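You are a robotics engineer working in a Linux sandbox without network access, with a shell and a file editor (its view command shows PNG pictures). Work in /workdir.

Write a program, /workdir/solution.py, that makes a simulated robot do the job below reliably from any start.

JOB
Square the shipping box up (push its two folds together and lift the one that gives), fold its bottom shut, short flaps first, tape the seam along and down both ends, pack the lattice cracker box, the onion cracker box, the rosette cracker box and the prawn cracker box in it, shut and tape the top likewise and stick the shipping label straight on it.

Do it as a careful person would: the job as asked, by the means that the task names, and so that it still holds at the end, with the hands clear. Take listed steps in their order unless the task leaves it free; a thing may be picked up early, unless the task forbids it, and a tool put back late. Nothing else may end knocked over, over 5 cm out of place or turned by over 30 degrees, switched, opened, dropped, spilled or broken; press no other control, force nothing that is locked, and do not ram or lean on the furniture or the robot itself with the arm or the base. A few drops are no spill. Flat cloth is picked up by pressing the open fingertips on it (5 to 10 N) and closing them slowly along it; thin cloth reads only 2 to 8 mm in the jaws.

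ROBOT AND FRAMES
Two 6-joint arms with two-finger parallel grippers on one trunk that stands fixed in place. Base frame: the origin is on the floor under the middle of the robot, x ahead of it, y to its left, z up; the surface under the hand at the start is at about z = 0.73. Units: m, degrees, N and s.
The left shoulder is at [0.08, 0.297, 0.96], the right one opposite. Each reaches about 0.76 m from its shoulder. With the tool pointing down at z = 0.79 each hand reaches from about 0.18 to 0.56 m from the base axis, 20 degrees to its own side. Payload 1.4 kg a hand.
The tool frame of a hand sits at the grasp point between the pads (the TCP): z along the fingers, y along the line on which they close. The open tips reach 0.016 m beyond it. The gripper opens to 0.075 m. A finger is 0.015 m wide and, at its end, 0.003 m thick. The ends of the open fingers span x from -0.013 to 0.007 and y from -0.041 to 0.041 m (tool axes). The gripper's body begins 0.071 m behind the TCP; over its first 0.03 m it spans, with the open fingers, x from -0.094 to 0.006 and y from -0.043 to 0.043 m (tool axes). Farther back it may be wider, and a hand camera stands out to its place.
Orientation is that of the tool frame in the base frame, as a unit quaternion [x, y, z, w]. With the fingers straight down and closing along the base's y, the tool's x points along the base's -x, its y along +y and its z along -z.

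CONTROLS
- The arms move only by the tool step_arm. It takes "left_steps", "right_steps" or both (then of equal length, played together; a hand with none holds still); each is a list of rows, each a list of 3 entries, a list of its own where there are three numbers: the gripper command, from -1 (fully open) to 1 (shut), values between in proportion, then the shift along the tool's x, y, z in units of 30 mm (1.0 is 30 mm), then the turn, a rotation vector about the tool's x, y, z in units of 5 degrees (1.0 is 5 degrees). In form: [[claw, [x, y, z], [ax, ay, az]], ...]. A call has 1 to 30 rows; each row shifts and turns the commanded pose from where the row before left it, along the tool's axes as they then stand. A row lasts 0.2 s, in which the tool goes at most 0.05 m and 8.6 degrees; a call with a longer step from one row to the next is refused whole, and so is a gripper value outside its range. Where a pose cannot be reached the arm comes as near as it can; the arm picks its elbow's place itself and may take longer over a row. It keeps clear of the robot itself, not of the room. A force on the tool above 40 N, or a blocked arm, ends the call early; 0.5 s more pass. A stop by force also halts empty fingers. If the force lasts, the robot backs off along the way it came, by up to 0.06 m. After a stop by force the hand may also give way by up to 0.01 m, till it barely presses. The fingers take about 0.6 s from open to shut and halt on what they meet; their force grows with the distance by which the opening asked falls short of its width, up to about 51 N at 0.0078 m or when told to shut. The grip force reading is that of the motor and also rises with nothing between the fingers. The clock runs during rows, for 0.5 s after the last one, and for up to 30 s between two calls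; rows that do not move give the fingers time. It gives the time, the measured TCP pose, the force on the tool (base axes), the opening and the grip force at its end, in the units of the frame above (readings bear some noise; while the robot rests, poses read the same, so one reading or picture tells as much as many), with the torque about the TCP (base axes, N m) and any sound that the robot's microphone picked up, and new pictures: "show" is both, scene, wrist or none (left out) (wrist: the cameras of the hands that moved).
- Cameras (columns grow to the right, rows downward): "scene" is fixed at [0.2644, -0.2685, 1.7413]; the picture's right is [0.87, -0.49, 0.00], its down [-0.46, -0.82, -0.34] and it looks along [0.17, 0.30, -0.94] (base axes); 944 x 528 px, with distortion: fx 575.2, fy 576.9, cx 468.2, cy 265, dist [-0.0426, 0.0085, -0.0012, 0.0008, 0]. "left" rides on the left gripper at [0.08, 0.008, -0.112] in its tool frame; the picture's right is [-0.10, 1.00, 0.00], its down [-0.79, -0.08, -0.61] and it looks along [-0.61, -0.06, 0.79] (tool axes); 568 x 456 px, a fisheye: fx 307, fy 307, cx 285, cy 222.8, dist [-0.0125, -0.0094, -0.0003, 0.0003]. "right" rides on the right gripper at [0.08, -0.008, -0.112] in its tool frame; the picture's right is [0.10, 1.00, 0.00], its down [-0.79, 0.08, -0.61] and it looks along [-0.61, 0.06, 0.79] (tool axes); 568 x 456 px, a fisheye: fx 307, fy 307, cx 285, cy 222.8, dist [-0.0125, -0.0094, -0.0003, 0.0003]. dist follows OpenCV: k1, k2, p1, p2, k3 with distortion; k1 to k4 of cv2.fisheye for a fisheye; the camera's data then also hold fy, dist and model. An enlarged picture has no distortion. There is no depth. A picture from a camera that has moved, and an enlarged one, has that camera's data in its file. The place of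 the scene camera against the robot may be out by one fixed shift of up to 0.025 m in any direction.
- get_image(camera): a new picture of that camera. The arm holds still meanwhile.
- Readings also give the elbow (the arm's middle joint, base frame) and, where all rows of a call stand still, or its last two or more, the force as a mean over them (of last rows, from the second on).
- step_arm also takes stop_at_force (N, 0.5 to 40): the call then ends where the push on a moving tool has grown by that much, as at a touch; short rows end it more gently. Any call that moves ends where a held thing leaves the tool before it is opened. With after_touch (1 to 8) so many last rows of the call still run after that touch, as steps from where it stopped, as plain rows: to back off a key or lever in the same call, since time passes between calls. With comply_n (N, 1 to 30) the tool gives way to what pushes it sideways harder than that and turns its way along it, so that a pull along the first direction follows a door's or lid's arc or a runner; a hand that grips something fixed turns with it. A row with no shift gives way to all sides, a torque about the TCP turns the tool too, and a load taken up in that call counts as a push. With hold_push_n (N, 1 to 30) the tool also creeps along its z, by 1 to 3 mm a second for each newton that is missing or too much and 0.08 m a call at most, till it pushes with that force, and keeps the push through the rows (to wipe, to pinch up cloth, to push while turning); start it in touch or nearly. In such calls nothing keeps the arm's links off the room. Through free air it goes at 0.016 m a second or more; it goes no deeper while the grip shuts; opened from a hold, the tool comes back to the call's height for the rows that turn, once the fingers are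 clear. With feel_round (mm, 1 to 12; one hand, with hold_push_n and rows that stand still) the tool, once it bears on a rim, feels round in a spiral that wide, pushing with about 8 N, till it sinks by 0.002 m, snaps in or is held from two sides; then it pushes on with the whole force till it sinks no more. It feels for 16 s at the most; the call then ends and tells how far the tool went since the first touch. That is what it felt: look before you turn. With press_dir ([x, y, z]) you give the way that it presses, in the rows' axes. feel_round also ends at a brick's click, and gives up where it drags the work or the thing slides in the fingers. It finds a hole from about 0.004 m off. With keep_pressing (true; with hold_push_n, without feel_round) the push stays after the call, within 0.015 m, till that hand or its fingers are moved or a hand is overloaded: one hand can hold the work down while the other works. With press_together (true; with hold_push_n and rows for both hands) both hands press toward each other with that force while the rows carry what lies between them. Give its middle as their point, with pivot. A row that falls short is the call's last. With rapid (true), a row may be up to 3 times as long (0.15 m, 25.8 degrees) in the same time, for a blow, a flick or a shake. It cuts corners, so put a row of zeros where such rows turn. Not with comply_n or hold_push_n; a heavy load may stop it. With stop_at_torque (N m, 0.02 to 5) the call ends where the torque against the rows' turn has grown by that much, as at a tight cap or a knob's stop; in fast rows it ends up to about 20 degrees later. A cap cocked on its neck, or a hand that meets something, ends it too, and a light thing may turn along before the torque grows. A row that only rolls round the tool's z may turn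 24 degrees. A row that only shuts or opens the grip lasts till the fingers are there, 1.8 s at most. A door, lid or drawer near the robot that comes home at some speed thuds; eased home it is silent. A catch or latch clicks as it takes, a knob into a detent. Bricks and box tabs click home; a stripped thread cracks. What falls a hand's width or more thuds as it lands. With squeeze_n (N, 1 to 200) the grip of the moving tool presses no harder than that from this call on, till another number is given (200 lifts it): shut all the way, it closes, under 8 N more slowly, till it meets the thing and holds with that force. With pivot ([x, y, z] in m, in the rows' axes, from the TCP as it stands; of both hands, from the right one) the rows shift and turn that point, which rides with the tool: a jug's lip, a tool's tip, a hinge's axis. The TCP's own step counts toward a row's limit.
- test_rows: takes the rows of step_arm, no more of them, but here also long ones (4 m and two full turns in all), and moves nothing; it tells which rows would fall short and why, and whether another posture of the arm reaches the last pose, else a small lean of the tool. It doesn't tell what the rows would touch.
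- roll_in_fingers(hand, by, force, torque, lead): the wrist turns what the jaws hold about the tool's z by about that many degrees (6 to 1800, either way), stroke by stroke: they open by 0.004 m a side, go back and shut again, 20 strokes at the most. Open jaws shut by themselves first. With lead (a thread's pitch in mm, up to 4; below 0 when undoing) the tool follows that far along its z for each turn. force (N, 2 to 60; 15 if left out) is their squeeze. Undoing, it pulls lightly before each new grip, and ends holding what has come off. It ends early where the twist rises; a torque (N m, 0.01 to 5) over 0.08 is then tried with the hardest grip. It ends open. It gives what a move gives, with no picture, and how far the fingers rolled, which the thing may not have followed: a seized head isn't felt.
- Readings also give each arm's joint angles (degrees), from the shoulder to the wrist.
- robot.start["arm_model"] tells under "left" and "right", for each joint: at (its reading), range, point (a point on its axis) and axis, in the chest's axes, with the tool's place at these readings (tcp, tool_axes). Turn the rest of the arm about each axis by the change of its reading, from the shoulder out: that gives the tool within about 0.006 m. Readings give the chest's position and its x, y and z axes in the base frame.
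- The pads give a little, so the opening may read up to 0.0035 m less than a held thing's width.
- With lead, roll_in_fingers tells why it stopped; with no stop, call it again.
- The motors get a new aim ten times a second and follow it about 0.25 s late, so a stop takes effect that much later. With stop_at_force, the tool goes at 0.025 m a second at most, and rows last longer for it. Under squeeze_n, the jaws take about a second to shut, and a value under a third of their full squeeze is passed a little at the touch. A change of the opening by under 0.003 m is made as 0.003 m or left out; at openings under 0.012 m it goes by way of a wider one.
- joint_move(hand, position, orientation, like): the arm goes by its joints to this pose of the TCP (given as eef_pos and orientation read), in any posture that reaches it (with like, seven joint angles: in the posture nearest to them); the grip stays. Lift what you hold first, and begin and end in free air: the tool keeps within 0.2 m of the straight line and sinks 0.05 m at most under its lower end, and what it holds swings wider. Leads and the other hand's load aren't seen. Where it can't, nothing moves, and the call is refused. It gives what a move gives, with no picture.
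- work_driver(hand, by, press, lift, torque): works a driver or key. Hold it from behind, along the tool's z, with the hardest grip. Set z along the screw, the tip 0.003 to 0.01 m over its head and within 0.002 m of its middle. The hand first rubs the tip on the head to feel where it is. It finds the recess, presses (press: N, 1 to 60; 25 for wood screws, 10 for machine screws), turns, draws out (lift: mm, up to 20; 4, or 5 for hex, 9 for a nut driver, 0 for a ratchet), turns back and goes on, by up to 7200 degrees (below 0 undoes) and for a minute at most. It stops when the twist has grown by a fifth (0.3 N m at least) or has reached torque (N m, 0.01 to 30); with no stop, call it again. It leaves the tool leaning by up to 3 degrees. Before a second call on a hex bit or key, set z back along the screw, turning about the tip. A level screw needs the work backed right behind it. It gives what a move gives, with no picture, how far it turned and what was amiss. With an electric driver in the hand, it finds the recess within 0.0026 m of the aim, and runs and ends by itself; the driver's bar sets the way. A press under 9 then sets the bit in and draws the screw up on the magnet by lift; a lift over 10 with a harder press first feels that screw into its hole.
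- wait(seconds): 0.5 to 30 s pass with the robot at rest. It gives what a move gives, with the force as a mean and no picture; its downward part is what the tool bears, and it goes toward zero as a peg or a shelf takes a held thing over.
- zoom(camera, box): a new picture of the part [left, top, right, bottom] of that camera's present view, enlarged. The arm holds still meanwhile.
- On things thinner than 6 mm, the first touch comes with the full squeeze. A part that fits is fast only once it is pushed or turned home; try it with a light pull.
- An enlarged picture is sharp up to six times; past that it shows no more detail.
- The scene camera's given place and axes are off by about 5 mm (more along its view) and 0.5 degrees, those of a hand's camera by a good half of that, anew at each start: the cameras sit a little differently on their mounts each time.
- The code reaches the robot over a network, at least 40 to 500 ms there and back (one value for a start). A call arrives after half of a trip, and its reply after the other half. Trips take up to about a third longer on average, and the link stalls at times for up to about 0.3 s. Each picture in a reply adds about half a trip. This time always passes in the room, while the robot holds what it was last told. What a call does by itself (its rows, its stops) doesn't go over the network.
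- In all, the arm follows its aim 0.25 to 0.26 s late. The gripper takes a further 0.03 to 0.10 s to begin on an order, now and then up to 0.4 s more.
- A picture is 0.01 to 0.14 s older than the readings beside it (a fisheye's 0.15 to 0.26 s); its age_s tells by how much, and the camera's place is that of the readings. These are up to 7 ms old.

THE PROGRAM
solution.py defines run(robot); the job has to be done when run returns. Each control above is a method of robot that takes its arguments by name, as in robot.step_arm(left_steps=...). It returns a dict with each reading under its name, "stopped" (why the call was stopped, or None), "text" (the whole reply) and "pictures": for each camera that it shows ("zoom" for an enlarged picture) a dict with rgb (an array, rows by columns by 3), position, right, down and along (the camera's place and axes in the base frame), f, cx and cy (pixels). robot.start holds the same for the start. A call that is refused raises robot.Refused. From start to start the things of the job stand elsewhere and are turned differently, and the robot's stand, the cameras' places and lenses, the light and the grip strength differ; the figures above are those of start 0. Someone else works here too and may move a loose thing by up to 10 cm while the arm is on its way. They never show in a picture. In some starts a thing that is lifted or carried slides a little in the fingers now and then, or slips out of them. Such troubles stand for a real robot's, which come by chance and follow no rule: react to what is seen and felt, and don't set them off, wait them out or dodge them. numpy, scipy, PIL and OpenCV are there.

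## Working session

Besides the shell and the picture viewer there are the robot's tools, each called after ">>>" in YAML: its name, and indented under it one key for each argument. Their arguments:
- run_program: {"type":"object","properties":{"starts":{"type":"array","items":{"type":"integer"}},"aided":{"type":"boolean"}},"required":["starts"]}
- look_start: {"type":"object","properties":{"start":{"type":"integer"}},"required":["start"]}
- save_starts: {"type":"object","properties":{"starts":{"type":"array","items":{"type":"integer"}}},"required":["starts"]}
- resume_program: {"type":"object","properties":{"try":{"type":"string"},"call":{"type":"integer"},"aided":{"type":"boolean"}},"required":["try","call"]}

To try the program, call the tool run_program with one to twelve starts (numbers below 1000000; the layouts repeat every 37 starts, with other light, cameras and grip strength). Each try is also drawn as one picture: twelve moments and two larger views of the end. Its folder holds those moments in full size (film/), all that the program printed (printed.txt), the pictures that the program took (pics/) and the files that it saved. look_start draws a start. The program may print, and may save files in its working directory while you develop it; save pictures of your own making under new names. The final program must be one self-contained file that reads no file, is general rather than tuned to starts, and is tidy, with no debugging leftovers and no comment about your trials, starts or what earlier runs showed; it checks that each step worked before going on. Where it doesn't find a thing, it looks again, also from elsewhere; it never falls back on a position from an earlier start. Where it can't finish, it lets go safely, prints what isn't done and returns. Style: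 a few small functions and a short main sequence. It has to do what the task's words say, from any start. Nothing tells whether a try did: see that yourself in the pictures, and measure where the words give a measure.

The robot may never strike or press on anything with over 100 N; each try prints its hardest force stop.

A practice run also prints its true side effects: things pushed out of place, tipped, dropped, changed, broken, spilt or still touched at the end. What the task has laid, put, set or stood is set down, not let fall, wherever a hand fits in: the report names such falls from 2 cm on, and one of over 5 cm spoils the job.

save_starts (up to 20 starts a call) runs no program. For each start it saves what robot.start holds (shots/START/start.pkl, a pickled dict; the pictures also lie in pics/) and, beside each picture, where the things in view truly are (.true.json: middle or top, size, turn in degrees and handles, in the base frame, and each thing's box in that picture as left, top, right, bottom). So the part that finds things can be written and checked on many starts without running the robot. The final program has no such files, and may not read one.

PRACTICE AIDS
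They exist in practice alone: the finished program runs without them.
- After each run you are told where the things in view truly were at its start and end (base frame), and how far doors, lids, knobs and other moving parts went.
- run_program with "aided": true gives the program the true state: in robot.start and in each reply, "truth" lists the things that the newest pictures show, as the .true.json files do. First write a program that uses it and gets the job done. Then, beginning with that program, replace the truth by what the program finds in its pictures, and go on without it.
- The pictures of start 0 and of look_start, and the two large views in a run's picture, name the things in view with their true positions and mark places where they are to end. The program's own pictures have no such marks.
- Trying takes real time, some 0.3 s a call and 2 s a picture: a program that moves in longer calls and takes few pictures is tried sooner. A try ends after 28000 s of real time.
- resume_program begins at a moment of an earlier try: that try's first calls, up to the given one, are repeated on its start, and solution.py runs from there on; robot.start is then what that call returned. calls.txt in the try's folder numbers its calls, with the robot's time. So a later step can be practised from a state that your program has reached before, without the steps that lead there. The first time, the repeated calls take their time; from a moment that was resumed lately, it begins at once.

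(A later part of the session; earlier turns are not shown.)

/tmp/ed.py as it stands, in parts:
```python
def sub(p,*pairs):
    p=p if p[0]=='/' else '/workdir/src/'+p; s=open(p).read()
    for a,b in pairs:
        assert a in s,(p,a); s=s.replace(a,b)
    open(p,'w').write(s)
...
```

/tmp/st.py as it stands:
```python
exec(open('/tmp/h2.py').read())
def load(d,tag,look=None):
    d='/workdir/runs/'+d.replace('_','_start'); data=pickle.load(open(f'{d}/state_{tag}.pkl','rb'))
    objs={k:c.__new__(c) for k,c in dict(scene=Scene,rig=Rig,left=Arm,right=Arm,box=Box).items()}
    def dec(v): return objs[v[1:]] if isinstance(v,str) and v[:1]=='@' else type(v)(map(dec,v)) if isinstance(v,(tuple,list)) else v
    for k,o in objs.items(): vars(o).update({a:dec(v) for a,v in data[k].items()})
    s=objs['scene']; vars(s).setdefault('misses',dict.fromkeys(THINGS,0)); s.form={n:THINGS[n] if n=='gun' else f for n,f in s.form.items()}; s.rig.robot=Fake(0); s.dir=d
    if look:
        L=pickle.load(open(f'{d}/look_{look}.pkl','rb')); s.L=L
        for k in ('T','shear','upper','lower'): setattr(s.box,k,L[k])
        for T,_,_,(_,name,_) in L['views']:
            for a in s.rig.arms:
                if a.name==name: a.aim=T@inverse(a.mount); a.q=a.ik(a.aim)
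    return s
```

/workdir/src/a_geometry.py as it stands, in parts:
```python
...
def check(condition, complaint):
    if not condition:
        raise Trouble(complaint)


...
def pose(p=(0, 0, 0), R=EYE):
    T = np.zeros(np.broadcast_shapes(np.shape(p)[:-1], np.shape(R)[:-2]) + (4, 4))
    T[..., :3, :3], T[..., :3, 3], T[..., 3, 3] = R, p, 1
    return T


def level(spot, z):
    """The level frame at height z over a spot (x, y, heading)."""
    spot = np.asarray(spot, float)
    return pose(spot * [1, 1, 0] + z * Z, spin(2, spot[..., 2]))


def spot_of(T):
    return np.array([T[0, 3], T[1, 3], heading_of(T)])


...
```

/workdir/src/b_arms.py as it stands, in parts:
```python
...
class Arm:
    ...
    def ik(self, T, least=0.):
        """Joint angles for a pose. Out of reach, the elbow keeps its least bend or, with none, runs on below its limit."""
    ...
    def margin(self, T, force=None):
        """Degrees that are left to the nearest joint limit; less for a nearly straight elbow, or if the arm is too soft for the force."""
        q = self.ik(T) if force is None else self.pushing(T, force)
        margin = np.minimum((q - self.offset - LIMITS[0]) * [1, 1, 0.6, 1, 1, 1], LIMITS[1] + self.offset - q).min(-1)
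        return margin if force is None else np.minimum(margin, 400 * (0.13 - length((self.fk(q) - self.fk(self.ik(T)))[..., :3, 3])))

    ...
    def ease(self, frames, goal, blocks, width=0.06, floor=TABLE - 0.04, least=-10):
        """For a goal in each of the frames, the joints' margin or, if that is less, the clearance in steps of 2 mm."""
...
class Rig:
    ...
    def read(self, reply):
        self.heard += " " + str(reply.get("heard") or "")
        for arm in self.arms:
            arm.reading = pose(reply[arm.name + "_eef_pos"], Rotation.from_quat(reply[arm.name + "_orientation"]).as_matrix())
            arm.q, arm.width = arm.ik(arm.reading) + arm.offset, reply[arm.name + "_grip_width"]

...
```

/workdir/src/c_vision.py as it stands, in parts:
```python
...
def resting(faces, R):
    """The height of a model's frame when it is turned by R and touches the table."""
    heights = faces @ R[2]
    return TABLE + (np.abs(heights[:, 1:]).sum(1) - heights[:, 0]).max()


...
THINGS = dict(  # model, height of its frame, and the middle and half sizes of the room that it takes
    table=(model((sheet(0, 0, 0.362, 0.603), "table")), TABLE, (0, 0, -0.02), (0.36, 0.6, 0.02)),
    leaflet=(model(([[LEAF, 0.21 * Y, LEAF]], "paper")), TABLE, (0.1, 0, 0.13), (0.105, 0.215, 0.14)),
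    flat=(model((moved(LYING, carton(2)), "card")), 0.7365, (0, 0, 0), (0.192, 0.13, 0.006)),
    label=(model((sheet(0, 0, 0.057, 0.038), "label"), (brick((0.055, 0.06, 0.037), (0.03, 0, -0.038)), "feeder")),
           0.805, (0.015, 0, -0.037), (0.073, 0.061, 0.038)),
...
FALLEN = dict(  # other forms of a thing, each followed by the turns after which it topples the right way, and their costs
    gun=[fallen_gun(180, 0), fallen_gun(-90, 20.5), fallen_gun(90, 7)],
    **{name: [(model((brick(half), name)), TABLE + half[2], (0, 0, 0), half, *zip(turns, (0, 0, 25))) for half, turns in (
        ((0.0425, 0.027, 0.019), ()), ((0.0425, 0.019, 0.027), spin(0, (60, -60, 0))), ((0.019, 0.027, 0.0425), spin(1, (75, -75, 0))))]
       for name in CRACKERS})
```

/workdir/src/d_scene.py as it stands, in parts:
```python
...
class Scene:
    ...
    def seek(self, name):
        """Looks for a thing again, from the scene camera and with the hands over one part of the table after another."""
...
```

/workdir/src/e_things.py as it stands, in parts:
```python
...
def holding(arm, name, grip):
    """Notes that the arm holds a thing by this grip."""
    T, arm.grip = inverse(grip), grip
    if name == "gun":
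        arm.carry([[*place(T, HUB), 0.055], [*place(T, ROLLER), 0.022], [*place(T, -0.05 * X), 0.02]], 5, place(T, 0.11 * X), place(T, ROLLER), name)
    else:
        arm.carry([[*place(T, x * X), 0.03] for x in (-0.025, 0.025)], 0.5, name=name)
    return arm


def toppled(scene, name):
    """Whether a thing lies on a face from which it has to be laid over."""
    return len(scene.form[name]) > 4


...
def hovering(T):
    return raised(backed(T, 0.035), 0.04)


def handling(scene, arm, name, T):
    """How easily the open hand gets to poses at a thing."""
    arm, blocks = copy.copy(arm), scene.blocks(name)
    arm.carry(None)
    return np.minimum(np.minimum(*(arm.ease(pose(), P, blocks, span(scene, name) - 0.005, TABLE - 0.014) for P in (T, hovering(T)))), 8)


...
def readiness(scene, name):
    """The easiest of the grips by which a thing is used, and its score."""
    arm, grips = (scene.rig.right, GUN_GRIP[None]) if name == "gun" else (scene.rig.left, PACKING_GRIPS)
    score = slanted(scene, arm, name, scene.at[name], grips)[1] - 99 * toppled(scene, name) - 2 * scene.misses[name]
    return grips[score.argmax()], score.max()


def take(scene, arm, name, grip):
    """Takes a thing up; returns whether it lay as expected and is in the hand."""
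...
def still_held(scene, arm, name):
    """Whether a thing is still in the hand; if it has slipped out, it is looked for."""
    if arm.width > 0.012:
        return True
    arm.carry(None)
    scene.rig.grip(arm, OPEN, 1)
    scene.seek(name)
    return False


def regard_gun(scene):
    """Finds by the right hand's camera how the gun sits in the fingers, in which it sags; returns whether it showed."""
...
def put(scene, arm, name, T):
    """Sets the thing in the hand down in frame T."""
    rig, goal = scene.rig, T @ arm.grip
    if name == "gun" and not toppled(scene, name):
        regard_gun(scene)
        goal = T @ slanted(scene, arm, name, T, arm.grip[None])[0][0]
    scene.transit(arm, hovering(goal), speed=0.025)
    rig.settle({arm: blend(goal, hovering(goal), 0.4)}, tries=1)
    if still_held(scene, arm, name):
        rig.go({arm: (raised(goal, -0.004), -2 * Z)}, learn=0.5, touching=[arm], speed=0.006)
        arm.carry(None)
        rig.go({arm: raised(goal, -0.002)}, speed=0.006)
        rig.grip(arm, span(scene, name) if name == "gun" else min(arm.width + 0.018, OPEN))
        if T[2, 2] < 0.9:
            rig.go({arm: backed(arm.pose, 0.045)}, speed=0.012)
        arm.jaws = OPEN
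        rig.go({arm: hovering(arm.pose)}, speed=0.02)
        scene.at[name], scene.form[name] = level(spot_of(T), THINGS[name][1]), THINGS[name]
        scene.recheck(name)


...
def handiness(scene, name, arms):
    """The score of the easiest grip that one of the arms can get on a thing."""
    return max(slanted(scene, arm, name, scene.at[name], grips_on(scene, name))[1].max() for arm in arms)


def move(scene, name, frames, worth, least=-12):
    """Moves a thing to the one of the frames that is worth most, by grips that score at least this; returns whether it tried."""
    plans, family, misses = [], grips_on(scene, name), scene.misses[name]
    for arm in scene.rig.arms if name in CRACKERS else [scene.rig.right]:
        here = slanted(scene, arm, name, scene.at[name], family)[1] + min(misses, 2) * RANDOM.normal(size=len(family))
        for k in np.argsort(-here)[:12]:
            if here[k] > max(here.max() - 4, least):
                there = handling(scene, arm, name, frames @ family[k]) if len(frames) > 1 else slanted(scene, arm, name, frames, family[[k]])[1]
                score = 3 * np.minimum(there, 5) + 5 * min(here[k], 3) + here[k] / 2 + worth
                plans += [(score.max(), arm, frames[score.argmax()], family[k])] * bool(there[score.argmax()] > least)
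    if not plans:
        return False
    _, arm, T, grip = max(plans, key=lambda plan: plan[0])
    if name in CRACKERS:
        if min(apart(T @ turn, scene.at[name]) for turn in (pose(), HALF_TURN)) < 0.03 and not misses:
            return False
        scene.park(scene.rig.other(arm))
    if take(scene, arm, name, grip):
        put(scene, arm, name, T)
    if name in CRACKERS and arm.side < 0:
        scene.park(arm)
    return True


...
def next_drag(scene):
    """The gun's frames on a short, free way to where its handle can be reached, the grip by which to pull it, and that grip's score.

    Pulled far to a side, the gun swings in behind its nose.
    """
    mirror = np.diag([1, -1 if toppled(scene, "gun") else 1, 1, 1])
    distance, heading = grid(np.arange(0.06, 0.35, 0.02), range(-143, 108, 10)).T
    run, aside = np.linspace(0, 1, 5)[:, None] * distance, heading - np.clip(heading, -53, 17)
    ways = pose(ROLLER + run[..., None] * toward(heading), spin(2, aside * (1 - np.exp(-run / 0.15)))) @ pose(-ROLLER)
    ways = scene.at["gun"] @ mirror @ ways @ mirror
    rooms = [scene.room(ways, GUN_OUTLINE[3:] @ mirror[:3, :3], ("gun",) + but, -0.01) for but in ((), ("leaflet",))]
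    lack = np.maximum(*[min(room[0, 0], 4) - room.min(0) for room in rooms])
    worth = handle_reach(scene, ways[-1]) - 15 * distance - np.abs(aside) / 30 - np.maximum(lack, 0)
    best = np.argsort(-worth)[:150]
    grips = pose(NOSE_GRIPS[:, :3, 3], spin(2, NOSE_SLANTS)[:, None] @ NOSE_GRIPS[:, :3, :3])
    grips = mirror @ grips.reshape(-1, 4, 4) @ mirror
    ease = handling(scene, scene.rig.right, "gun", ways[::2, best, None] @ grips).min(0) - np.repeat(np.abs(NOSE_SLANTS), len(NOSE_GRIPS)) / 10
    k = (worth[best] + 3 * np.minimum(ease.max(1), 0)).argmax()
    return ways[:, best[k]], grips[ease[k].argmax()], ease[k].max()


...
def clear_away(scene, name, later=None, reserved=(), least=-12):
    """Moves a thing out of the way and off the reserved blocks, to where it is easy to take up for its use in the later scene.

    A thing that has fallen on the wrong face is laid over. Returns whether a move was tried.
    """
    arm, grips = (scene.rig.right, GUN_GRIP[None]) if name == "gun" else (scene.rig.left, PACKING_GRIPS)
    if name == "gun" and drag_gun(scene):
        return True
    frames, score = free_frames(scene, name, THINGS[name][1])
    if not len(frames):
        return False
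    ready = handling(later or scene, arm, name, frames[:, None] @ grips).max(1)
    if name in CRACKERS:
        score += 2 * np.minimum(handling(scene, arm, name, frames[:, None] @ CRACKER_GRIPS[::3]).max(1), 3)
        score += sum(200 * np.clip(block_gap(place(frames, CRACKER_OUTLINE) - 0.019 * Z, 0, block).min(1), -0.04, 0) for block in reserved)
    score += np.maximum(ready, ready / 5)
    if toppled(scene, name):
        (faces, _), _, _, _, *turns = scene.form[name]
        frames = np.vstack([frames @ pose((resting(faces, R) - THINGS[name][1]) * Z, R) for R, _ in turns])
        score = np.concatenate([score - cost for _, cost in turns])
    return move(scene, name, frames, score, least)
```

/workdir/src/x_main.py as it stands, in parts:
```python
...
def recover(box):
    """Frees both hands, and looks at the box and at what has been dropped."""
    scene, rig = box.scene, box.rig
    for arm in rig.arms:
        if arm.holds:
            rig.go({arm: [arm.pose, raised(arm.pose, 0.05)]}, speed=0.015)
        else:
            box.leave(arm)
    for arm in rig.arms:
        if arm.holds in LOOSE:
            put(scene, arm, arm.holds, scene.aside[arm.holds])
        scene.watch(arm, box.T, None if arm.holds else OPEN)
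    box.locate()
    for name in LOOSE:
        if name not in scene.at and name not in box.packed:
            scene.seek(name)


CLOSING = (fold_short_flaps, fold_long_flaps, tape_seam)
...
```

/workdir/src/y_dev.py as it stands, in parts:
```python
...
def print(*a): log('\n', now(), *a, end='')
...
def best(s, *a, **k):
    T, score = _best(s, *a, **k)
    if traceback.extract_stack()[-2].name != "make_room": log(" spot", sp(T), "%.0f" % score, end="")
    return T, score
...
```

View /workdir/runs/150_start307/film.png

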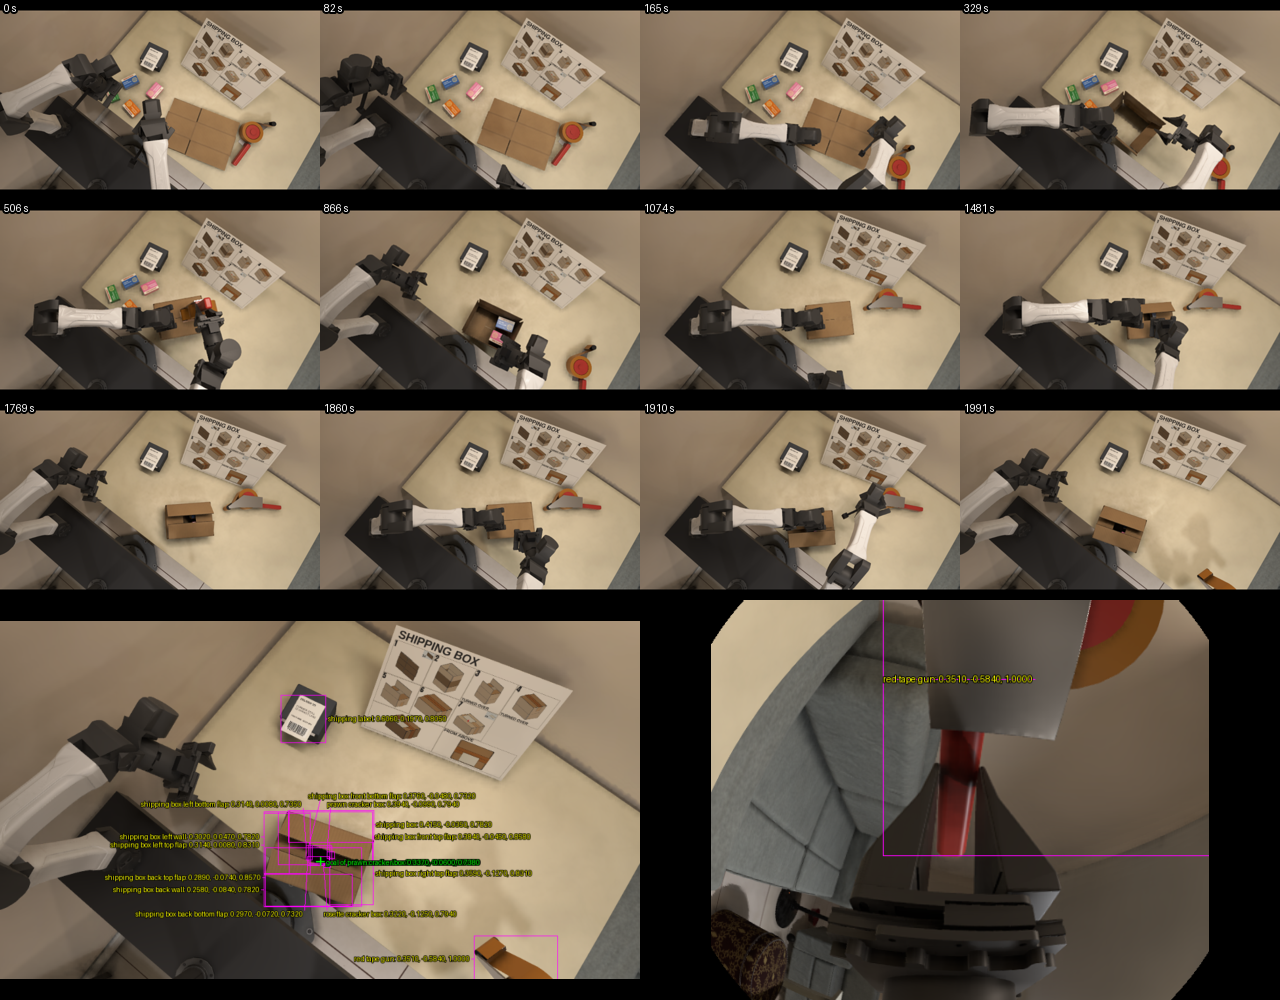

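```bash
cd /workdir && grep -A3 "^== 10" runs/150_start307/log.txt | cut -c1-1500; cat src/h_tape.py; cat /tmp/s15.py; grep -n "FALLEN" -A14 src/c_vision.py | head -70; grep -n "def fallen_gun" -A16 src/c_vision.py
```

```text
== 10 tape_seam #68 t=1860 gun -20,-10/1; STOP 78 in row 5 (right hand): the held thing left the tool; the comma [r gap62/6 q1,2,7,-5,5,2 f5] SHORT 79 r (row 20: arm would meet other arm; short by 0.003 m and 0.0 degrees) [r gap184/18 q11,-8,25,3,3,7 f19] SHORT 80 r (row 1: arm would meet other arm; short by 0.047 m and 5.0 degrees) [r gap226/18 q18,-13,33,4,5,14 f19] gun False; gun -23,-8/0; JUMPr moved 0 0 11.1s gun -24,-6/-0; SHORT 98 r (row 23: arm would meet other arm; short by 0.007 m and 0.0 degrees) [r gap133/12 q13,-8,15,7,-4,11 f18] SHORT 99 r (row 1: arm would meet other arm; short by 0.048 m and 4.0 degrees) [r gap195/12 q23,-12,23,11,-1,23 f19] SHORT 102 r (row 1: arm would meet other arm; short by 0.018 m and 0.0 degrees) gun -20,-14/-0;
 #105 take r gun -2 JUMPr moved 0 10 3.5s gun -22,-15/-1; w22 True
 #118 put gun (0.350,-0.675,80)
 #120 Trouble: the right hand cannot reach far enough tape_seam take_gun clear_away


# ---------------------------------------------------------------- taping

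class Strip:
    """One strip of tape, rolled up the right end, along the seam and down the left end.

    x and z are where the roller is, with heights counted from the lid as the roller feels it, and y is where it finds the seam.
    """

    def __init__(self, box):
        self.box, self.rig, self.B, (self.left, self.right) = box, box.rig, box.T, box.rig.arms
        lean = np.clip(difference(TAPING_GRIP, self.right.grip)[1], -3, 3)
        self.grip = pose(ROLLER, spin(1, lean)) @ pose(-ROLLER) @ self.right.grip
        self.x = self.y = self.z = 0.

    def roll(self, x, z, tilt, push=(0, 0, 0), y=0., learn=0.5, speed=0.015, lid=None):
        """Moves the roller, and the left hand if it has a goal on the lid."""
        goals = {self.right: (rolling(x, z, tilt, self.y + y) @ self.grip, np.array(push)), **({self.left: lid} if lid else {})}
        self.rig.go(goals, self.B, learn, touching=[arm for arm in goals if goals[arm][1].any()], speed=speed)
        self.x, _, self.z = place(inverse(self.B) @ self.right.pose, self.right.tip) - LID * Z

    def hover(self, x, z, tilt, y=0.):
        self.rig.settle({self.right: rolling(x, z, tilt, self.y + y) @ self.grip}, self.B, 4, 0.004, 0.7, 0.015)

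    def lay(self, way, push, lid=None):
        """Rolls along a way until the tape is heard to run; if it is not, the roller presses harder and tries either side of the seam."""
        self.rig.heard = ""
        for y, harder in ((0, 1), (0, 1.4), (0.011, 1.4), (-0.011, 1.4), (0.02, 1.4), (-0.02, 1.4), (0, 1.9)):
            for x, z, tilt in way + way[-1:] * (1 + (y != 0)):
                self.roll(x, z, tilt, harder * push, y, lid=lid)
                if "rip" in self.rig.heard:
                    self.y += 0.8 * y
                    return
        raise Trouble("the tape does not run")

    def up_right_end(self):
        self.hover(0.085, 0.025, LEAD, -0.055)
        self.roll(0.085, 0.008, LEAD, -4 * Z, -0.055, speed=0.006)
        self.B = raised(self.B, self.z - 0.012)
        self.roll(0.1, 0.03, LEAD, y=-0.04)
        self.hover(0.14, 0.02, LEAD)
        self.hover(0.14, -0.048, LEAD)
        self.lay([(0.122, -0.054, LEAD), (0.122, -0.04, LEAD)], -4.5 * X)
        self.roll(0.122, -0.027, LEAD, -4.5 * X)
        if self.z < -0.02:
            self.lay([(0.122, -0.008, LEAD)], -4.5 * X)
        edge = self.x
        self.roll(edge + 0.016, -0.01, LEAD)
        self.roll(edge + 0.016, 0.024, LEAD)
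        self.hover(edge - 0.021, 0.022, LEAD)
        self.lay([(edge - 0.021, 0.012, 0), (edge - 0.038, 0.012, 0)], -7 * Z)

    def along_seam(self):
        """The left hand gives up the seam once the tape holds it, and then keeps the box from sliding."""
        box, rig, left = self.box, self.rig, self.left
        for x in (0.06, 0.037, 0.012):
            self.lay([(x, 0.012, 0)], -7 * Z)
        lift_off(box, left, (-0.04, 0.08, 0.06))
        box.scene.transit(left, box.T @ backed(on_lid(0.04), 0.03), 0)
        for x, tilt in ((-0.015, 15), (-0.045, 32), (-0.075, 48)):
            self.lay([(x, 0.012, tilt)], -7 * Z)
        rig.settle({left: on_lid(0.025)}, box.T)
        rig.go({left: (on_lid(0.002), -14 * Z)}, box.T, 0.5, touching=[left], speed=0.008)
        self.roll(-0.09, 0.012, 50, -6 * Z)
        self.B = raised(self.B, self.z - 0.012)
        for x in np.arange(-0.1, -0.16, -0.01):
            self.roll(x, 0.012, 50, -6 * Z, learn=0.2)
            if self.z < 0.004:
                break
        self.hover(self.x - 0.008, -0.012, 50)

    def down_left_end(self):
        """Ends by tipping the gun until its blade parts the tape."""
        lid = (on_lid(0.002), -14 * Z - 3 * X)
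        self.roll(self.x + 0.012, -0.012, 50, 4.5 * X, lid=lid)
        if self.z > -0.02:
            self.lay([(self.x, -0.031, 50)], 4.5 * X, lid)
        self.rig.heard = ""
        for z in (-0.047, -0.056):
            if "rip" not in self.rig.heard:
                self.roll(self.x, z, 50, 4.5 * X, lid=lid)
        for tilt in (42, 33, 25):
            if "snap" not in self.rig.heard.split("rip")[-1]:
                self.roll(self.x, -0.05, tilt, 4 * X)
        self.roll(self.x - 0.035, -0.05, 35, lid=(on_lid(0.002), -8 * Z))


def take_gun(box):
    """Takes the gun up and brings it over the box; one that sits badly in the hand is set down and taken anew."""
    scene, right = box.scene, box.rig.right
    for _ in range(8):
        if readiness(scene, "gun")[1] < 3:
            clear_away(scene, "gun")
        elif take(scene, right, "gun", GUN_GRIP):
            regard_gun(scene)
            scene.transit(right, box.T @ rolling(0.1, 0.06, LEAD, -0.05) @ TAPING_GRIP, speed=0.025)
            if still_held(scene, right, "gun"):
                if regard_gun(scene) and apart(right.grip, TAPING_GRIP) < 0.035:
                    return
                put(scene, right, "gun", scene.aside["gun"])
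    raise Trouble("the tape gun could not be taken up")


def tape_seam(box):
    """Lays a strip on the seam that the left hand holds shut."""
    scene, rig, (left, right) = box.scene, box.rig, box.rig.arms
    take_gun(box)
    strip = Strip(box)
    try:
        strip.up_right_end()
        strip.along_seam()
        strip.down_left_end()
    finally:
        T = shifted(inverse(box.T) @ right.pose, 0.015 * np.sign(strip.x) * (strip.z < 0) * X)
        rig.go({right: [T, raised(T, 0.05 - strip.z)]}, box.T, speed=0.015)
    lift_off(box, left, (-0.03, 0.03, 0.05))
    scene.watch(left, box.T)
    put(scene, right, "gun", scene.aside["gun"])
    scene.watch(right, box.T)
    box.look(0.03, 1, 3, unlikely=[dict(upper=np.array([90, 90, 53, 53.]))])
    check(box.upper.min() > 80, "the tape does not hold the seam")
    box.taped = True
exec(open('/tmp/s14.py').read().split("if __name__")[0])
def drag_gun(scene):
    direct=handiness(scene,'gun',[scene.rig.right])
    if direct>=1 or thickness(scene,'gun')>0.03: return False
    way,grip,ease=next_drag(scene); print(' DRAG direct %.0f ease %.0f'%(direct,ease),spot_of(way[-1]),'grip',grip[:3,2],'room %.0f'%scene.room(way,GUN_OUTLINE[3:]*[1,-1 if toppled(scene,'gun') else 1,1],('gun',),-0.01).min(),end='')
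    if ease<=max(direct,-12): return False
    scene.at['gun']=way[-1]; return True
F=[THINGS['gun']]+FALLEN['gun']
if __name__=='__main__':
  for d,spot in (('148_303',(0.642,-0.446,149)),('148_307',(0.8,-0.455,121))):
    s=load(d,60); s.park=lambda a:0
    for k in range(4):
        s.form['gun']=F[k]; s.at['gun']=level(spot,F[k][1]); vars(s).pop('g',None); t=time.time(); print(d,k,end='')
        for _ in range(3):
            if not clear_away(s,'gun') or hasattr(s,'g'): break
        print(' %.0fs'%(time.time()-t))
355:FALLEN = dict(  # other forms of a thing, each followed by the turns after which it topples the right way, and their costs
356-    gun=[fallen_gun(180, 0), fallen_gun(-90, 20.5), fallen_gun(90, 7)],
357-    **{name: [(model((brick(half), name)), TABLE + half[2], (0, 0, 0), half, *zip(turns, (0, 0, 25))) for half, turns in (
358-        ((0.0425, 0.027, 0.019), ()), ((0.0425, 0.019, 0.027), spin(0, (60, -60, 0))), ((0.019, 0.027, 0.0425), spin(1, (75, -75, 0))))]
359-       for name in CRACKERS})
319:def fallen_gun(roll, pitch):
320-    """The form of the gun when it is rolled about its handle and has its nose raised."""
321-    R, (faces, colours) = spin(1, -pitch) @ spin(0, roll), THINGS["gun"][0]
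322-    underside, shades = model((disc(HUB - 0.026 * Z, 0.035), "red"), (disc(HUB - 0.025 * Z, 0.051), "roll"),
323-                              (drum(ROLLER, 0.012, 60), "roll"), (PLATE, "band"))
324-    faces = np.vstack([faces, underside]) @ R.T
325-    reach = np.abs(faces[:, 1:]).sum(1)
326-    low, high = (faces[:, 0] - reach).min(0), (faces[:, 0] + reach).max(0)
327-    leans = [lean for lean in (-35, 35, -55, 55, -90, 90) if abs(wrapped(lean - roll)) in (35, 55, 90, 125)]
328-    turns = [(spin(1, dip) @ spin(0, lean) @ R.T, abs(lean) ** 2 / 400 + dip / 6) for lean in leans for dip in (0, 15, 30)]
329-    return (faces, colours + shades), resting(faces, EYE), (high + low) / 2, (high - low) / 2, *turns
330-
331-
332-def rim(x, y):
333-    return np.vstack([sheet(s * x, 0, 0.03, y) for s in (1, -1)] + [sheet(0, s * y, x, 0.03) for s in (1, -1)])
334-
335-
```

```bash
cd /workdir && cat /tmp/m1.py; python3 /tmp/m1.py 150_start307 '1277_scene*' '1292_scene*' '1298_scene*' '1310_scene*' '1317_scene*' '1279_right*' '1294_right*' '1312_right*' '1319_right*'; cat /tmp/s14.py | head -30
```

```text
import sys,glob
from PIL import Image
d=sys.argv[1]; pat=sys.argv[2:]
fs=[]
for p in pat: fs+=sorted(glob.glob('/workdir/runs/%s/pics/%s.png'%(d,p)))
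ims=[Image.open(f).convert('RGB') for f in fs]
W=4; w,h=420,337
out=Image.new('RGB',(W*w,((len(ims)+W-1)//W)*h))
for i,im in enumerate(ims):
    im.thumbnail((w,h)); out.paste(im,((i%W)*w,(i//W)*h))
out.save('/workdir/pics/a.png'); print([f.split('/')[-1] for f in fs])
['1277_scene.png', '1292_scene.png', '1298_scene.png', '1310_scene.png', '1317_scene.png', '1279_right.png', '1294_right.png', '1312_right.png', '1319_right.png']
exec(open('/tmp/st.py').read())
def vw(s,name):
    p=loadpic(f'{s.dir}/pics/{name}.png'); c=name.split('_')[1]
    if c=='scene': return View(p,s.eye,s.eye_spread,s.tone[c])
    arm=getattr(s.rig,c); arm.q=arm.ik(camera_pose(p)@inverse(arm.camera))+arm.offset; arm.width=OPEN
    v=View(p,arm.pose@arm.mount,(0.6,0.0025),s.tone[c]); v.hide_arm(arm,True); return v
def take(scene,arm,name,grip): print(' TAKE',arm.name,grip[:3,3],grip[:3,2],'%.1f'%slanted(scene,arm,name,scene.at[name],grip[None])[1][0],end=''); scene.g=grip; return True
def put(scene,arm,name,T):
    for R,c in scene.form[name][4:]:
        if np.allclose(R[2],T[2,:3]): print(' cost %.1f'%c,end='')
    print(' PUT',spot_of(T),T[2,3].round(3),'tool z',(T@scene.g)[:3,2],'%.1f'%handling(scene,arm,name,T@scene.g),end='')
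if __name__=='__main__':
  ims=[]
  for d,sets in (('148_303',('772_right 774_right 776_scene','778_right 781_right 783_scene')),('148_307',('708_right 710_right 712_scene','714_right 717_right 719_scene'))):
    s=load(d,60); s.park=lambda a:0
    for names in sets:
        views=[vw(s,n) for n in names.split()]; s.at.pop('gun',None); t=time.time()
        for f in [THINGS['gun']]+FALLEN['gun']:
            fits=s.candidates('gun',f,views,s.everywhere('gun')); b=max(fits,key=lambda x:x[0]); print('%.2f'%b[0],b[1],len(fits),end='; ')
        print(s.find('gun',views),'%.0fs'%(time.time()-t),end='')
        if 'gun' in s.at:
            faces,col=s.form['gun'][0]; fit=Fit(lambda x:moved(s.at['gun'],faces),col,[],[],views,0); ims+=[draw(v,[fit])[-456:,-568:] for v in views[1:]]
            t=time.time(); print(clear_away(s,'gun'),'%.0fs'%(time.time()-t))
  tile(ims,4,450)
  print([(f[1],f[2],f[3],len(f)-4) for f in FALLEN['gun']])
```

View /workdir/pics/a.png

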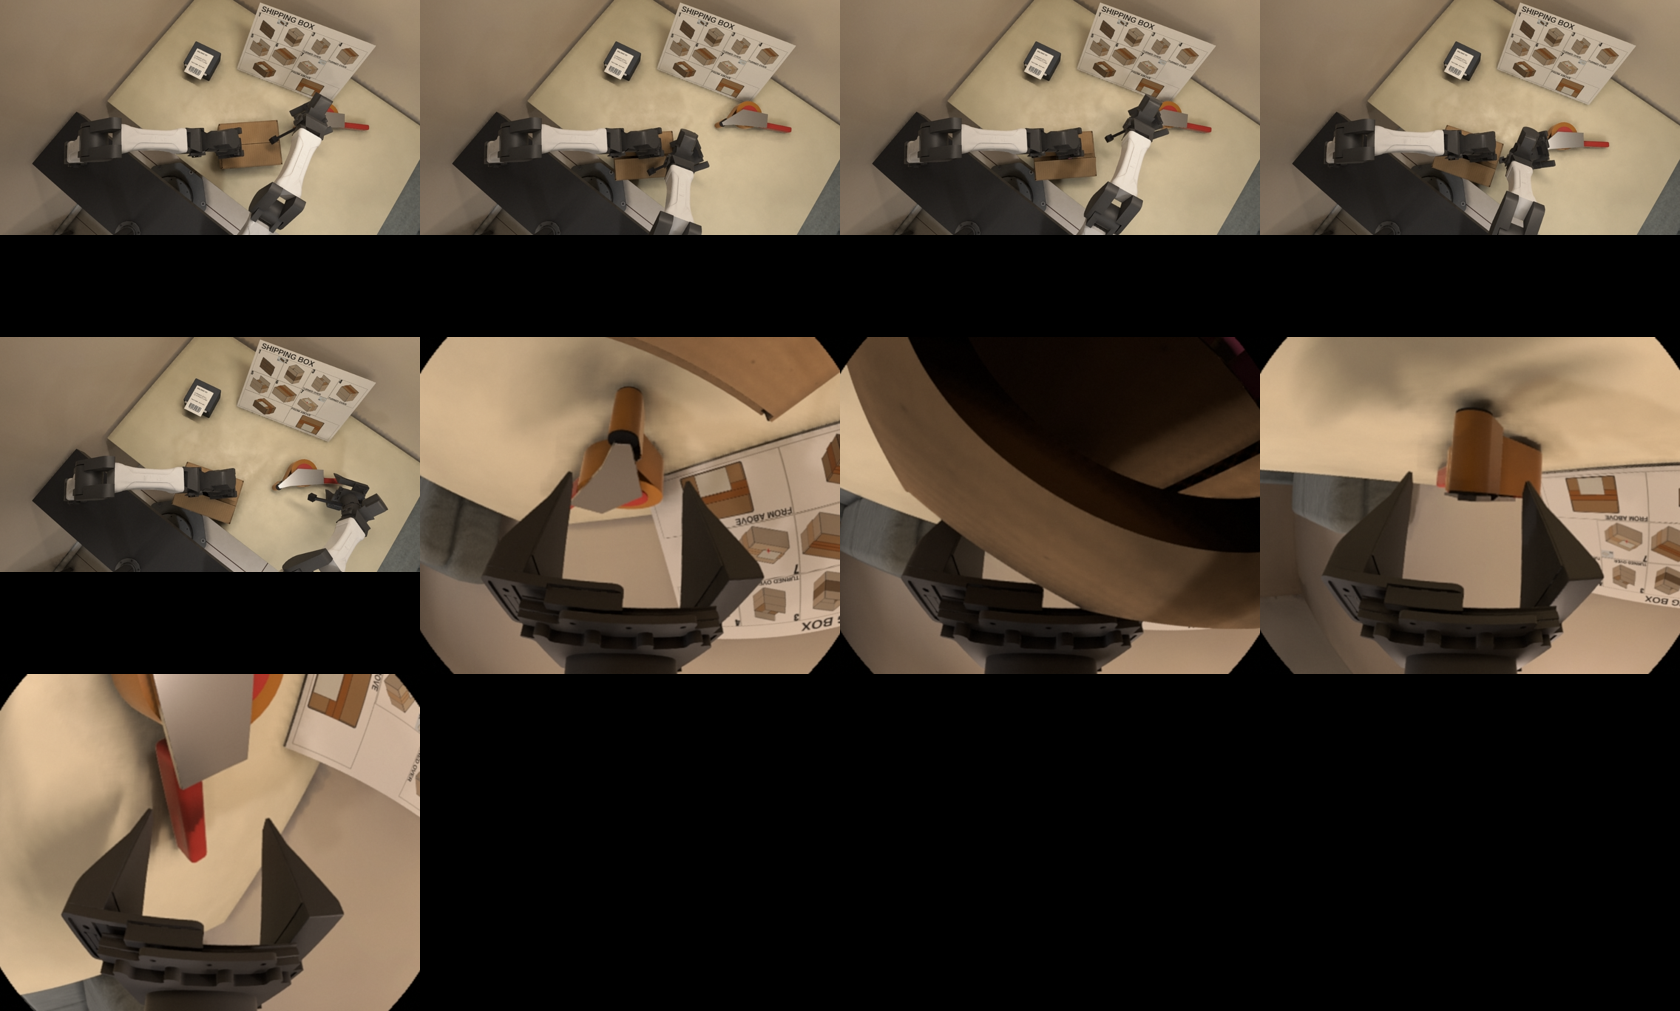

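```bash
cd /workdir && cat /tmp/st.py | head -30; cat /tmp/s17.py; cat > /tmp/s18.py <<'E'
exec(open('/tmp/s14.py').read().split("if __name__")[0])
s=load('150_307',60); r=s.rig.right; print(r.grip, r.holds, r.pose, r.q)
F=FALLEN['gun'][0]
for R,c in F[4:]:
    T=level((0.35,-0.675,80),THINGS['gun'][1])
    T=T@pose((resting(F[0][0],R)-THINGS['gun'][1])*Z,R)
    print('%.1f'%c, spot_of(T), r.margin(T@r.grip), r.margin(hovering(T@r.grip)), r.ik(T@r.grip))
E
python3 /tmp/s18.py
```

```text
exec(open('/tmp/h2.py').read())
def load(d,tag,look=None):
    d='/workdir/runs/'+d.replace('_','_start'); data=pickle.load(open(f'{d}/state_{tag}.pkl','rb'))
    objs={k:c.__new__(c) for k,c in dict(scene=Scene,rig=Rig,left=Arm,right=Arm,box=Box).items()}
    def dec(v): return objs[v[1:]] if isinstance(v,str) and v[:1]=='@' else type(v)(map(dec,v)) if isinstance(v,(tuple,list)) else v
    for k,o in objs.items(): vars(o).update({a:dec(v) for a,v in data[k].items()})
    s=objs['scene']; vars(s).setdefault('misses',dict.fromkeys(THINGS,0)); s.form={n:THINGS[n] if n=='gun' else f for n,f in s.form.items()}; s.rig.robot=Fake(0); s.dir=d
    if look:
        L=pickle.load(open(f'{d}/look_{look}.pkl','rb')); s.L=L
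        for k in ('T','shear','upper','lower'): setattr(s.box,k,L[k])
        for T,_,_,(_,name,_) in L['views']:
            for a in s.rig.arms:
                if a.name==name: a.aim=T@inverse(a.mount); a.q=a.ik(a.aim)
    return s
exec(open('/tmp/st.py').read())
old={}; exec(open('/tmp/final_A.py').read(),old)
seen=set()
for f in sorted(glob.glob('/workdir/runs/1[2-4]*_start*/state_0.pkl'))[::-1]:
    d=f.split('/')[-2].replace('start',''); n=int(d.split('_')[1])
    if n%37 not in (6,9,18,21,22,23,28,31,34,36) or n in seen: continue
    seen.add(n); s=load(d,0); r=s.rig.right; direct=handiness(s,'gun',[r])
    od=direct<min(1,handling(s,r,'gun',s.at['gun']@NOSE_GRIPS).max())
    if direct<1:
        w,g=old['next_drag'](s); w2,g2,e=next_drag(s)
        print(d,n%37,'direct %.0f'%direct,od,e>max(direct,-12),spot_of(w[-1]),g[:3,2],'|',spot_of(w2[-1]),g2[:3,2],'%.0f'%e)
[[ 0.952  0.    -0.305  0.016]
 [ 0.    -1.    -0.    -0.   ]
 [-0.305  0.    -0.952  0.017]
 [ 0.     0.     0.     1.   ]] gun [[ 0.433  0.185  0.882  0.303]
 [ 0.877  0.139 -0.459 -0.646]
 [-0.208  0.973 -0.103  0.855]
 [ 0.     0.     0.     1.   ]] [-75.878  46.159 139.821 -87.148  41.963  71.367]
7.6 [ 0.35  -0.675 80.   ] -103.43486888594045 -108.6263756690498 [ -40.182  117.005 -144.688 -174.409  130.99   112.46 ]
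10.1 [ 0.35  -0.675 80.   ] -103.82743769343342 -111.24123736966578 [ -42.568  114.265 -145.342 -171.49   123.308  125.679]
12.6 [ 0.35  -0.675 80.   ] -105.91665096395413 -115.69904567309248 [ -44.814  111.04  -148.824  189.3    115.98   137.59 ]
7.6 [ 0.35  -0.675 80.   ] -47.53153271602358 -55.05134715935867 [ -66.294  107.568   80.798 -136.867   61.338  122.942]
10.1 [ 0.35  -0.675 80.   ] -52.12989232220062 -58.24917974060054 [ -68.726   98.23    84.701 -141.465   54.045  118.011]
12.6 [ 0.35  -0.675 80.   ] -55.04053983985011 -59.97673904580279 [ -70.841   89.762   85.373 -144.376   46.719  114.451]
20.2 [ 0.35  -0.675 80.   ] -99.99195534731736 -110.35311071454564 [ -38.581  102.83  -138.95   153.409  136.345   90.   ]
22.8 [ 0.35  -0.675 80.   ] -97.6887504754517 -108.99553717627153 [ -38.651  101.396 -135.111  161.331  135.662  108.965]
25.2 [ 0.35  -0.675 80.   ] -96.2658053758668 -108.46574054295193 [ -38.855  100.376 -132.739  168.047  133.71   127.288]
20.2 [ 0.35  -0.675 80.   ] -17.390981415708254 -19.744131710963813 [ -71.149   74.678  122.048 -106.726   46.615   90.   ]
22.8 [ 0.35  -0.675 80.   ] -19.752874361154326 -20.95655403902923 [ -71.219   64.629  128.173 -109.088   46.148   80.049]
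25.2 [ 0.35  -0.675 80.   ] -20.623730685737996 -20.92391928692915 [ -71.423   55.872  131.577 -109.959   44.772   70.148]
```

```bash
cd /workdir && python3 - <<'E'
exec(open('/tmp/ed.py').read())
sub('e_things.py',
("""    if name == "gun" and not toppled(scene, name):
        regard_gun(scene)
        goal =""","""    if name == "gun":
        if not toppled(scene, name):
            regard_gun(scene)
        goal ="""),
("""    if take(scene, arm, name, grip):
        put(scene, arm, name, T)
""","""    if take(scene, arm, name, grip):
        if toppled(scene, name):
            T = frames[(3 * np.minimum(handling(scene, arm, name, frames @ arm.grip), 5) + worth).argmax()]
        put(scene, arm, name, T)
"""),
("""    best = np.argsort(-worth)[:150]
""",""),
("""ways[::2, best, None] @ grips""","""ways[::2, :, None] @ grips"""),
("""    k = (worth[best] + 3 * np.minimum(ease.max(1), 0)).argmax()
    return ways[:, best[k]], grips""","""    k = (worth + 3 * np.minimum(ease.max(1), 0) + 10 * np.minimum(ease.max(1) + 3, 0)).argmax()
    return ways[:, k], grips"""))
E
dev/build.sh; cat /tmp/h2.py | head -8; cat > /tmp/s19.py <<'E'
exec(open('/tmp/s15.py').read().split("if __name__")[0])
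s=load('150_307',10); s.park=lambda a:0
for k in (1,0):
    s.form['gun']=F[k]; s.at['gun']=level((0.799,-0.454,120),F[k][1]); vars(s).pop('g',None); t=time.time()
    for _ in range(4):
        if not clear_away(s,'gun') or hasattr(s,'g'): break
    print(' %.0fs'%(time.time()-t))
E
sed -i 's/def take(scene,arm,name,grip): print/def take(scene,arm,name,grip): arm.grip=grip; print/' /tmp/s14.py
(python3 /tmp/s19.py > /tmp/o19.txt 2>&1 &) ; time python3 /tmp/s17.py; cat /tmp/o19.txt
```

```text
import re,os,sys,glob,json,pickle,time; os.chdir('/tmp')
from PIL import Image
exec(''.join(open(f).read() for f in sorted(glob.glob('/workdir/src/[a-x]_*.py'))))
np.set_printoptions(precision=3,suppress=True,linewidth=200)
def tile(ims,cols,w,out='/workdir/pics/a.png'):
    ims=[cv2.resize(i,(w,int(i.shape[0]*w/i.shape[1])),interpolation=cv2.INTER_AREA) for i in ims]; h=max(i.shape[0] for i in ims); o=np.zeros((h*-(-len(ims)//cols),w*cols,3),np.uint8)
    for k,i in enumerate(ims): o[k//cols*h:k//cols*h+len(i),k%cols*w:k%cols*w+w]=i
    Image.fromarray(o).save(out)
147_253 31 direct -9 True True [  0.018  -0.531 -41.8  ] [ 0.  0. -1.] | [  0.018  -0.531 -41.8  ] [ 0.  0. -1.] 8
147_208 23 direct -5 True True [ -0.005  -0.542 -35.554] [-0.15   0.087 -0.985] | [ -0.005  -0.542 -35.554] [-0.15   0.087 -0.985] 8
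145_216 31 direct -10 True True [  0.009  -0.544 -45.447] [ 0.  0. -1.] | [  0.009  -0.544 -45.447] [ 0.  0. -1.] 8
145_184 36 direct -15 True True [  0.019  -0.55  -55.175] [ 0.15  -0.087 -0.985] | [  0.019  -0.55  -55.175] [ 0.15  -0.087 -0.985] 8
145_179 31 direct -12 True True [  0.011  -0.539 -48.195] [ 0.  0. -1.] | [  0.011  -0.539 -48.195] [ 0.  0. -1.] 8
145_171 23 direct -4 True True [ -0.001  -0.525 -33.803] [-0.15   0.087 -0.985] | [ -0.001  -0.525 -33.803] [-0.15   0.087 -0.985] 8
139_176 28 direct -12 True True [  0.068  -0.532 -40.769] [ 0.  0. -1.] | [  0.068  -0.532 -40.769] [ 0.  0. -1.] 8
139_170 22 direct -15 True True [  0.255  -0.395 -44.749] [ 0.  0. -1.] | [  0.255  -0.395 -44.749] [ 0.  0. -1.] 8
139_166 18 direct -16 True True [  0.128  -0.52  -32.165] [ 0.  0. -1.] | [  0.128  -0.52  -32.165] [ 0.  0. -1.] 8
139_157 9 direct -0 True True [  0.197  -0.518 -19.32 ] [ 0.15  -0.087 -0.985] | [  0.197  -0.518 -19.32 ] [ 0.15  -0.087 -0.985] 8
135_134 23 direct -5 True True [ -0.001  -0.524 -34.325] [-0.15   0.087 -0.985] | [ -0.001  -0.524 -34.325] [-0.15   0.087 -0.985] 8
135_129 18 direct -14 True True [  0.126  -0.524 -31.549] [ 0.  0. -1.] | [  0.126  -0.524 -31.549] [ 0.  0. -1.] 8
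122_9 9 direct -1 True True [  0.195  -0.516 -19.861] [ 0.15  -0.087 -0.985] | [  0.195  -0.516 -19.861] [ 0.15  -0.087 -0.985] 8
122_36 36 direct -15 True True [  0.015  -0.549 -56.257] [ 0.15  -0.087 -0.985] | [  0.015  -0.549 -56.257] [ 0.15  -0.087 -0.985] 8
122_31 31 direct -8 True True [  0.015  -0.532 -40.191] [ 0.  0. -1.] | [  0.015  -0.532 -40.191] [ 0.  0. -1.] 8
122_28 28 direct -13 True True [  0.069  -0.535 -39.493] [ 0.  0. -1.] | [  0.069  -0.535 -39.493] [ 0.  0. -1.] 8
122_23 23 direct -1 True True [ -0.012  -0.532 -28.531] [-0.15   0.087 -0.985] | [ -0.012  -0.532 -28.531] [-0.15   0.087 -0.985] 8
122_22 22 direct -15 True True [  0.254  -0.396 -45.002] [ 0.  0. -1.] | [  0.254  -0.396 -45.002] [ 0.  0. -1.] 8
122_18 18 direct -15 True True [  0.126  -0.523 -31.867] [ 0.  0. -1.] | [  0.126  -0.523 -31.867] [ 0.  0. -1.] 8
Traceback (most recent call last):
  File "/tmp/s19.py", line 1, in <module>
    exec(open('/tmp/s15.py').read().split("if __name__")[0])
    ~~~~^^^^^^^^^^^^^^^^^^^^^^^^^^^^^^^^^^^^^^^^^^^^^^^^^^^^
  File "<string>", line 1
    exec(open('/tmp/s14.py').read().split("
                                          ^
SyntaxError: unterminated string literal (detected at line 1)
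real	0m19.787s
user	0m19.663s
sys	0m0.220s
```

```bash
cd /workdir && sed -i '1s/.*/exec(open("\/tmp\/s15.py").read().rsplit("if __name__",1)[0])/' /tmp/s19.py && python3 /tmp/s19.py
```

```text
 DRAG direct -60 ease -4 [  0.517  -0.477 137.927] grip [-0.557 -0.321 -0.766] room -15 TAKE right [0.022 0.    0.003] [ 0.174 -0.    -0.985] 3.6 cost 22.8 PUT [ 0.375 -0.675 70.   ] 0.835 tool z [ 0.983 -0.179 -0.045] 7.6 1s
 DRAG direct -27 ease -30 [  0.626  -0.374 163.233] grip [ 0.22  -0.604 -0.766] room -12 0s
```

```bash
cd /workdir && python3 - <<'E'
exec(open('/tmp/ed.py').read())
sub('e_things.py',
("""    return move(scene, name, frames, score, least)
""",'''    return move(scene, name, frames, score, least)


def gun_astray(scene):
    return toppled(scene, "gun") or handiness(scene, "gun", [scene.rig.right]) < 1


def fetch_gun(scene):
    """Lays the gun the right way up and within easy reach, if it is not."""
    for _ in range(4):
        if gun_astray(scene):
            clear_away(scene, "gun")
'''))
sub('x_main.py',
("""    for _ in range(4):
        if toppled(scene, "gun") or handiness(scene, "gun", [box.rig.right]) < 1:
            clear_away(scene, "gun")
""","""    fetch_gun(scene)
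"""),
('''    """Frees both hands, and looks at the box and at what has been dropped."""''','''    """Frees both hands, looks at the box and at what has been dropped, and fetches the gun back."""'''),
("""            scene.seek(name)


CLOSING""","""            scene.seek(name)
    fetch_gun(scene)


CLOSING"""))
sub('h_tape.py',
("""        if readiness(scene, "gun")[1] < 3:
            clear_away(scene, "gun")
""","""        if readiness(scene, "gun")[1] < 3:
            check(not gun_astray(scene), "the tape gun cannot be fetched while the left hand holds the seam")
            clear_away(scene, "gun")
"""))
E
cat src/j_pack.py; sed -n 1,373p src/f_box.py | grep -n "def leave" -A22
```

```text
# ---------------------------------------------------------------- packing

SLOTS = ((1, -0.027), (-1, -0.027), (1, 0.011), (-1, 0.011))


def packing_station(box):
    left, right = box.rig.arms
    goals = [(right, flap_grip(-1)), (right, raised(flap_grip(-1), 0.03)), (left, in_box(0.045, 0, 0.178))]
    goals += [(left, in_box(0.058, 0.045 * side, z, 9 * side)) for side in (1, -1) for z in (-0.027, 0.08)]
    return Station(box.scene, UPRIGHT, (0.44, -0.02, -80), range(-14, 36, 7), goals)


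def when_packing(box, but=LOOSE):
    """The scene as it will be with the box standing ready for the cracker boxes."""
    scene = copy.copy(box.scene)
    scene.at = dict(scene.at)
    Box(scene, packing_station(box).best(but)[0], 90)
    return scene


def stranded(scene):
    """The cracker boxes that are left when the left hand has taken all that it can, one after the other."""
    for name in CRACKERS * 3:
        if name in scene.at and handiness(scene, name, [scene.rig.left]) > 2:
            del scene.at[name]
    return [name for name in CRACKERS if name in scene.at]


def stow(box, name, side, z):
    """Lets the cracker box in the left hand down along a long wall at the right end; returns whether it got there."""
    scene, rig, left = box.scene, box.rig, box.rig.left

    def go(x, y, height, lean=0, tries=1, **options):
        rig.settle({left: in_box(x, side * y, height, side * lean)}, box.T, tries, **options)

    for _ in range(3):
        scene.transit(left, box.T @ in_box(0.045, 0, 0.178), speed=0.025)
        if not still_held(scene, left, name):
            return False
        if box.look(0.015, 1, 3) < 0.02:
            break
    go(0.045, 0, 0.135, tries=2)
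    go(0.058, 0, 0.13, tries=2, tolerance=0.003)
    go(0.058, 0.02, z + 0.075, 8, learn=0.3)
    go(0.058, 0.046, z + 0.05, 10, 2, slack=0.025)
    go(0.058, 0.044, z + 0.012, 8, 2, slack=0.025)
    go(0.058, 0.042, z - 0.003, 6, learn=0.3, speed=0.007)
    left.carry(None)
    rig.grip(left, 0.063)
    rig.go({left: [in_box(0.058, 0.04 * side, z + 0.04, 8 * side), in_box(0.055, 0.02 * side, 0.09), in_box(0.05, 0, 0.175)]}, box.T, speed=0.02)
    return True


def pack(box):
    scene, left = box.scene, box.rig.left
    for _ in range(20):
        waiting = [name for name in CRACKERS if name not in box.packed]
        if not waiting:
            scene.watch(left, box.T)
            return box.look(0.015, 1, 3)
        grip, score, name = max(((*readiness(scene, name), name) for name in waiting), key=lambda choice: choice[1])
        if score < 1:
            clear_away(scene, max(waiting, key=lambda name: handiness(scene, name, box.rig.arms) - scene.misses[name]))
        elif take(scene, left, name, grip) and stow(box, name, *SLOTS[len(box.packed)]):
            box.packed.append(name)
    raise Trouble("the %s cracker box could not be packed" % waiting[0])
187:    def leave(self, arm):
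188-        self.grip = None if self.grip and self.grip[0] is arm else self.grip
189-        self.rig.grip(arm, 0.052, 2)
190-        self.rig.go({arm: shifted(arm.pose, self.way_off(arm, arm.pose))}, speed=0.02)
191-
192-    def way_off(self, arm, T):
193-        """The shift that takes open fingers off a flap: back along them as far as the arm can, else out past its edge."""
194-        ways = np.array([(0.07, 0.035), (0.04, 0.05), (0.015, 0.06), (-0.005, 0.07)]) @ [-T[:3, 2], self.T[:3, 2]]
195-        return arm.easiest(pose(), shifted(T, ways), self.scene.blocks("box"))[0][:3, 3] - T[:3, 3]
196-
197-    def carry(self, goal, lift):
198-        """Takes the box by the flap that is held to a new frame, with its lowest edge lift above the table."""
199-        arm, wall, grip = self.grip
200-        grip, faces = skew(self.shear, wall) @ grip, self.faces()
201-        corners = (grid([1], (-1, 1), (-1, 1)) @ faces).reshape(-1, 3)
202-        way = [blend(self.T, goal, share) for share in np.linspace(0, 1, 7)]
203-        way = [raised(B, TABLE + lift - place(B, corners)[:, 2].min()) for B in way]
204-        arm.carry(None, 1.2, inverse(grip)[:3, 3])
205-        for stage in (way[:3], way[3:5], way[5:]):
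206-            self.rig.go({arm: [B @ grip for B in stage]}, learn=0.6, speed=0.015, turn=5)
207-        arm.carry(None)
208-        self.rig.settle({arm: goal @ grip}, learn=0.6)
209-        check(arm.width > 0.001, "the box slipped out of the %s hand" % arm.name)
```

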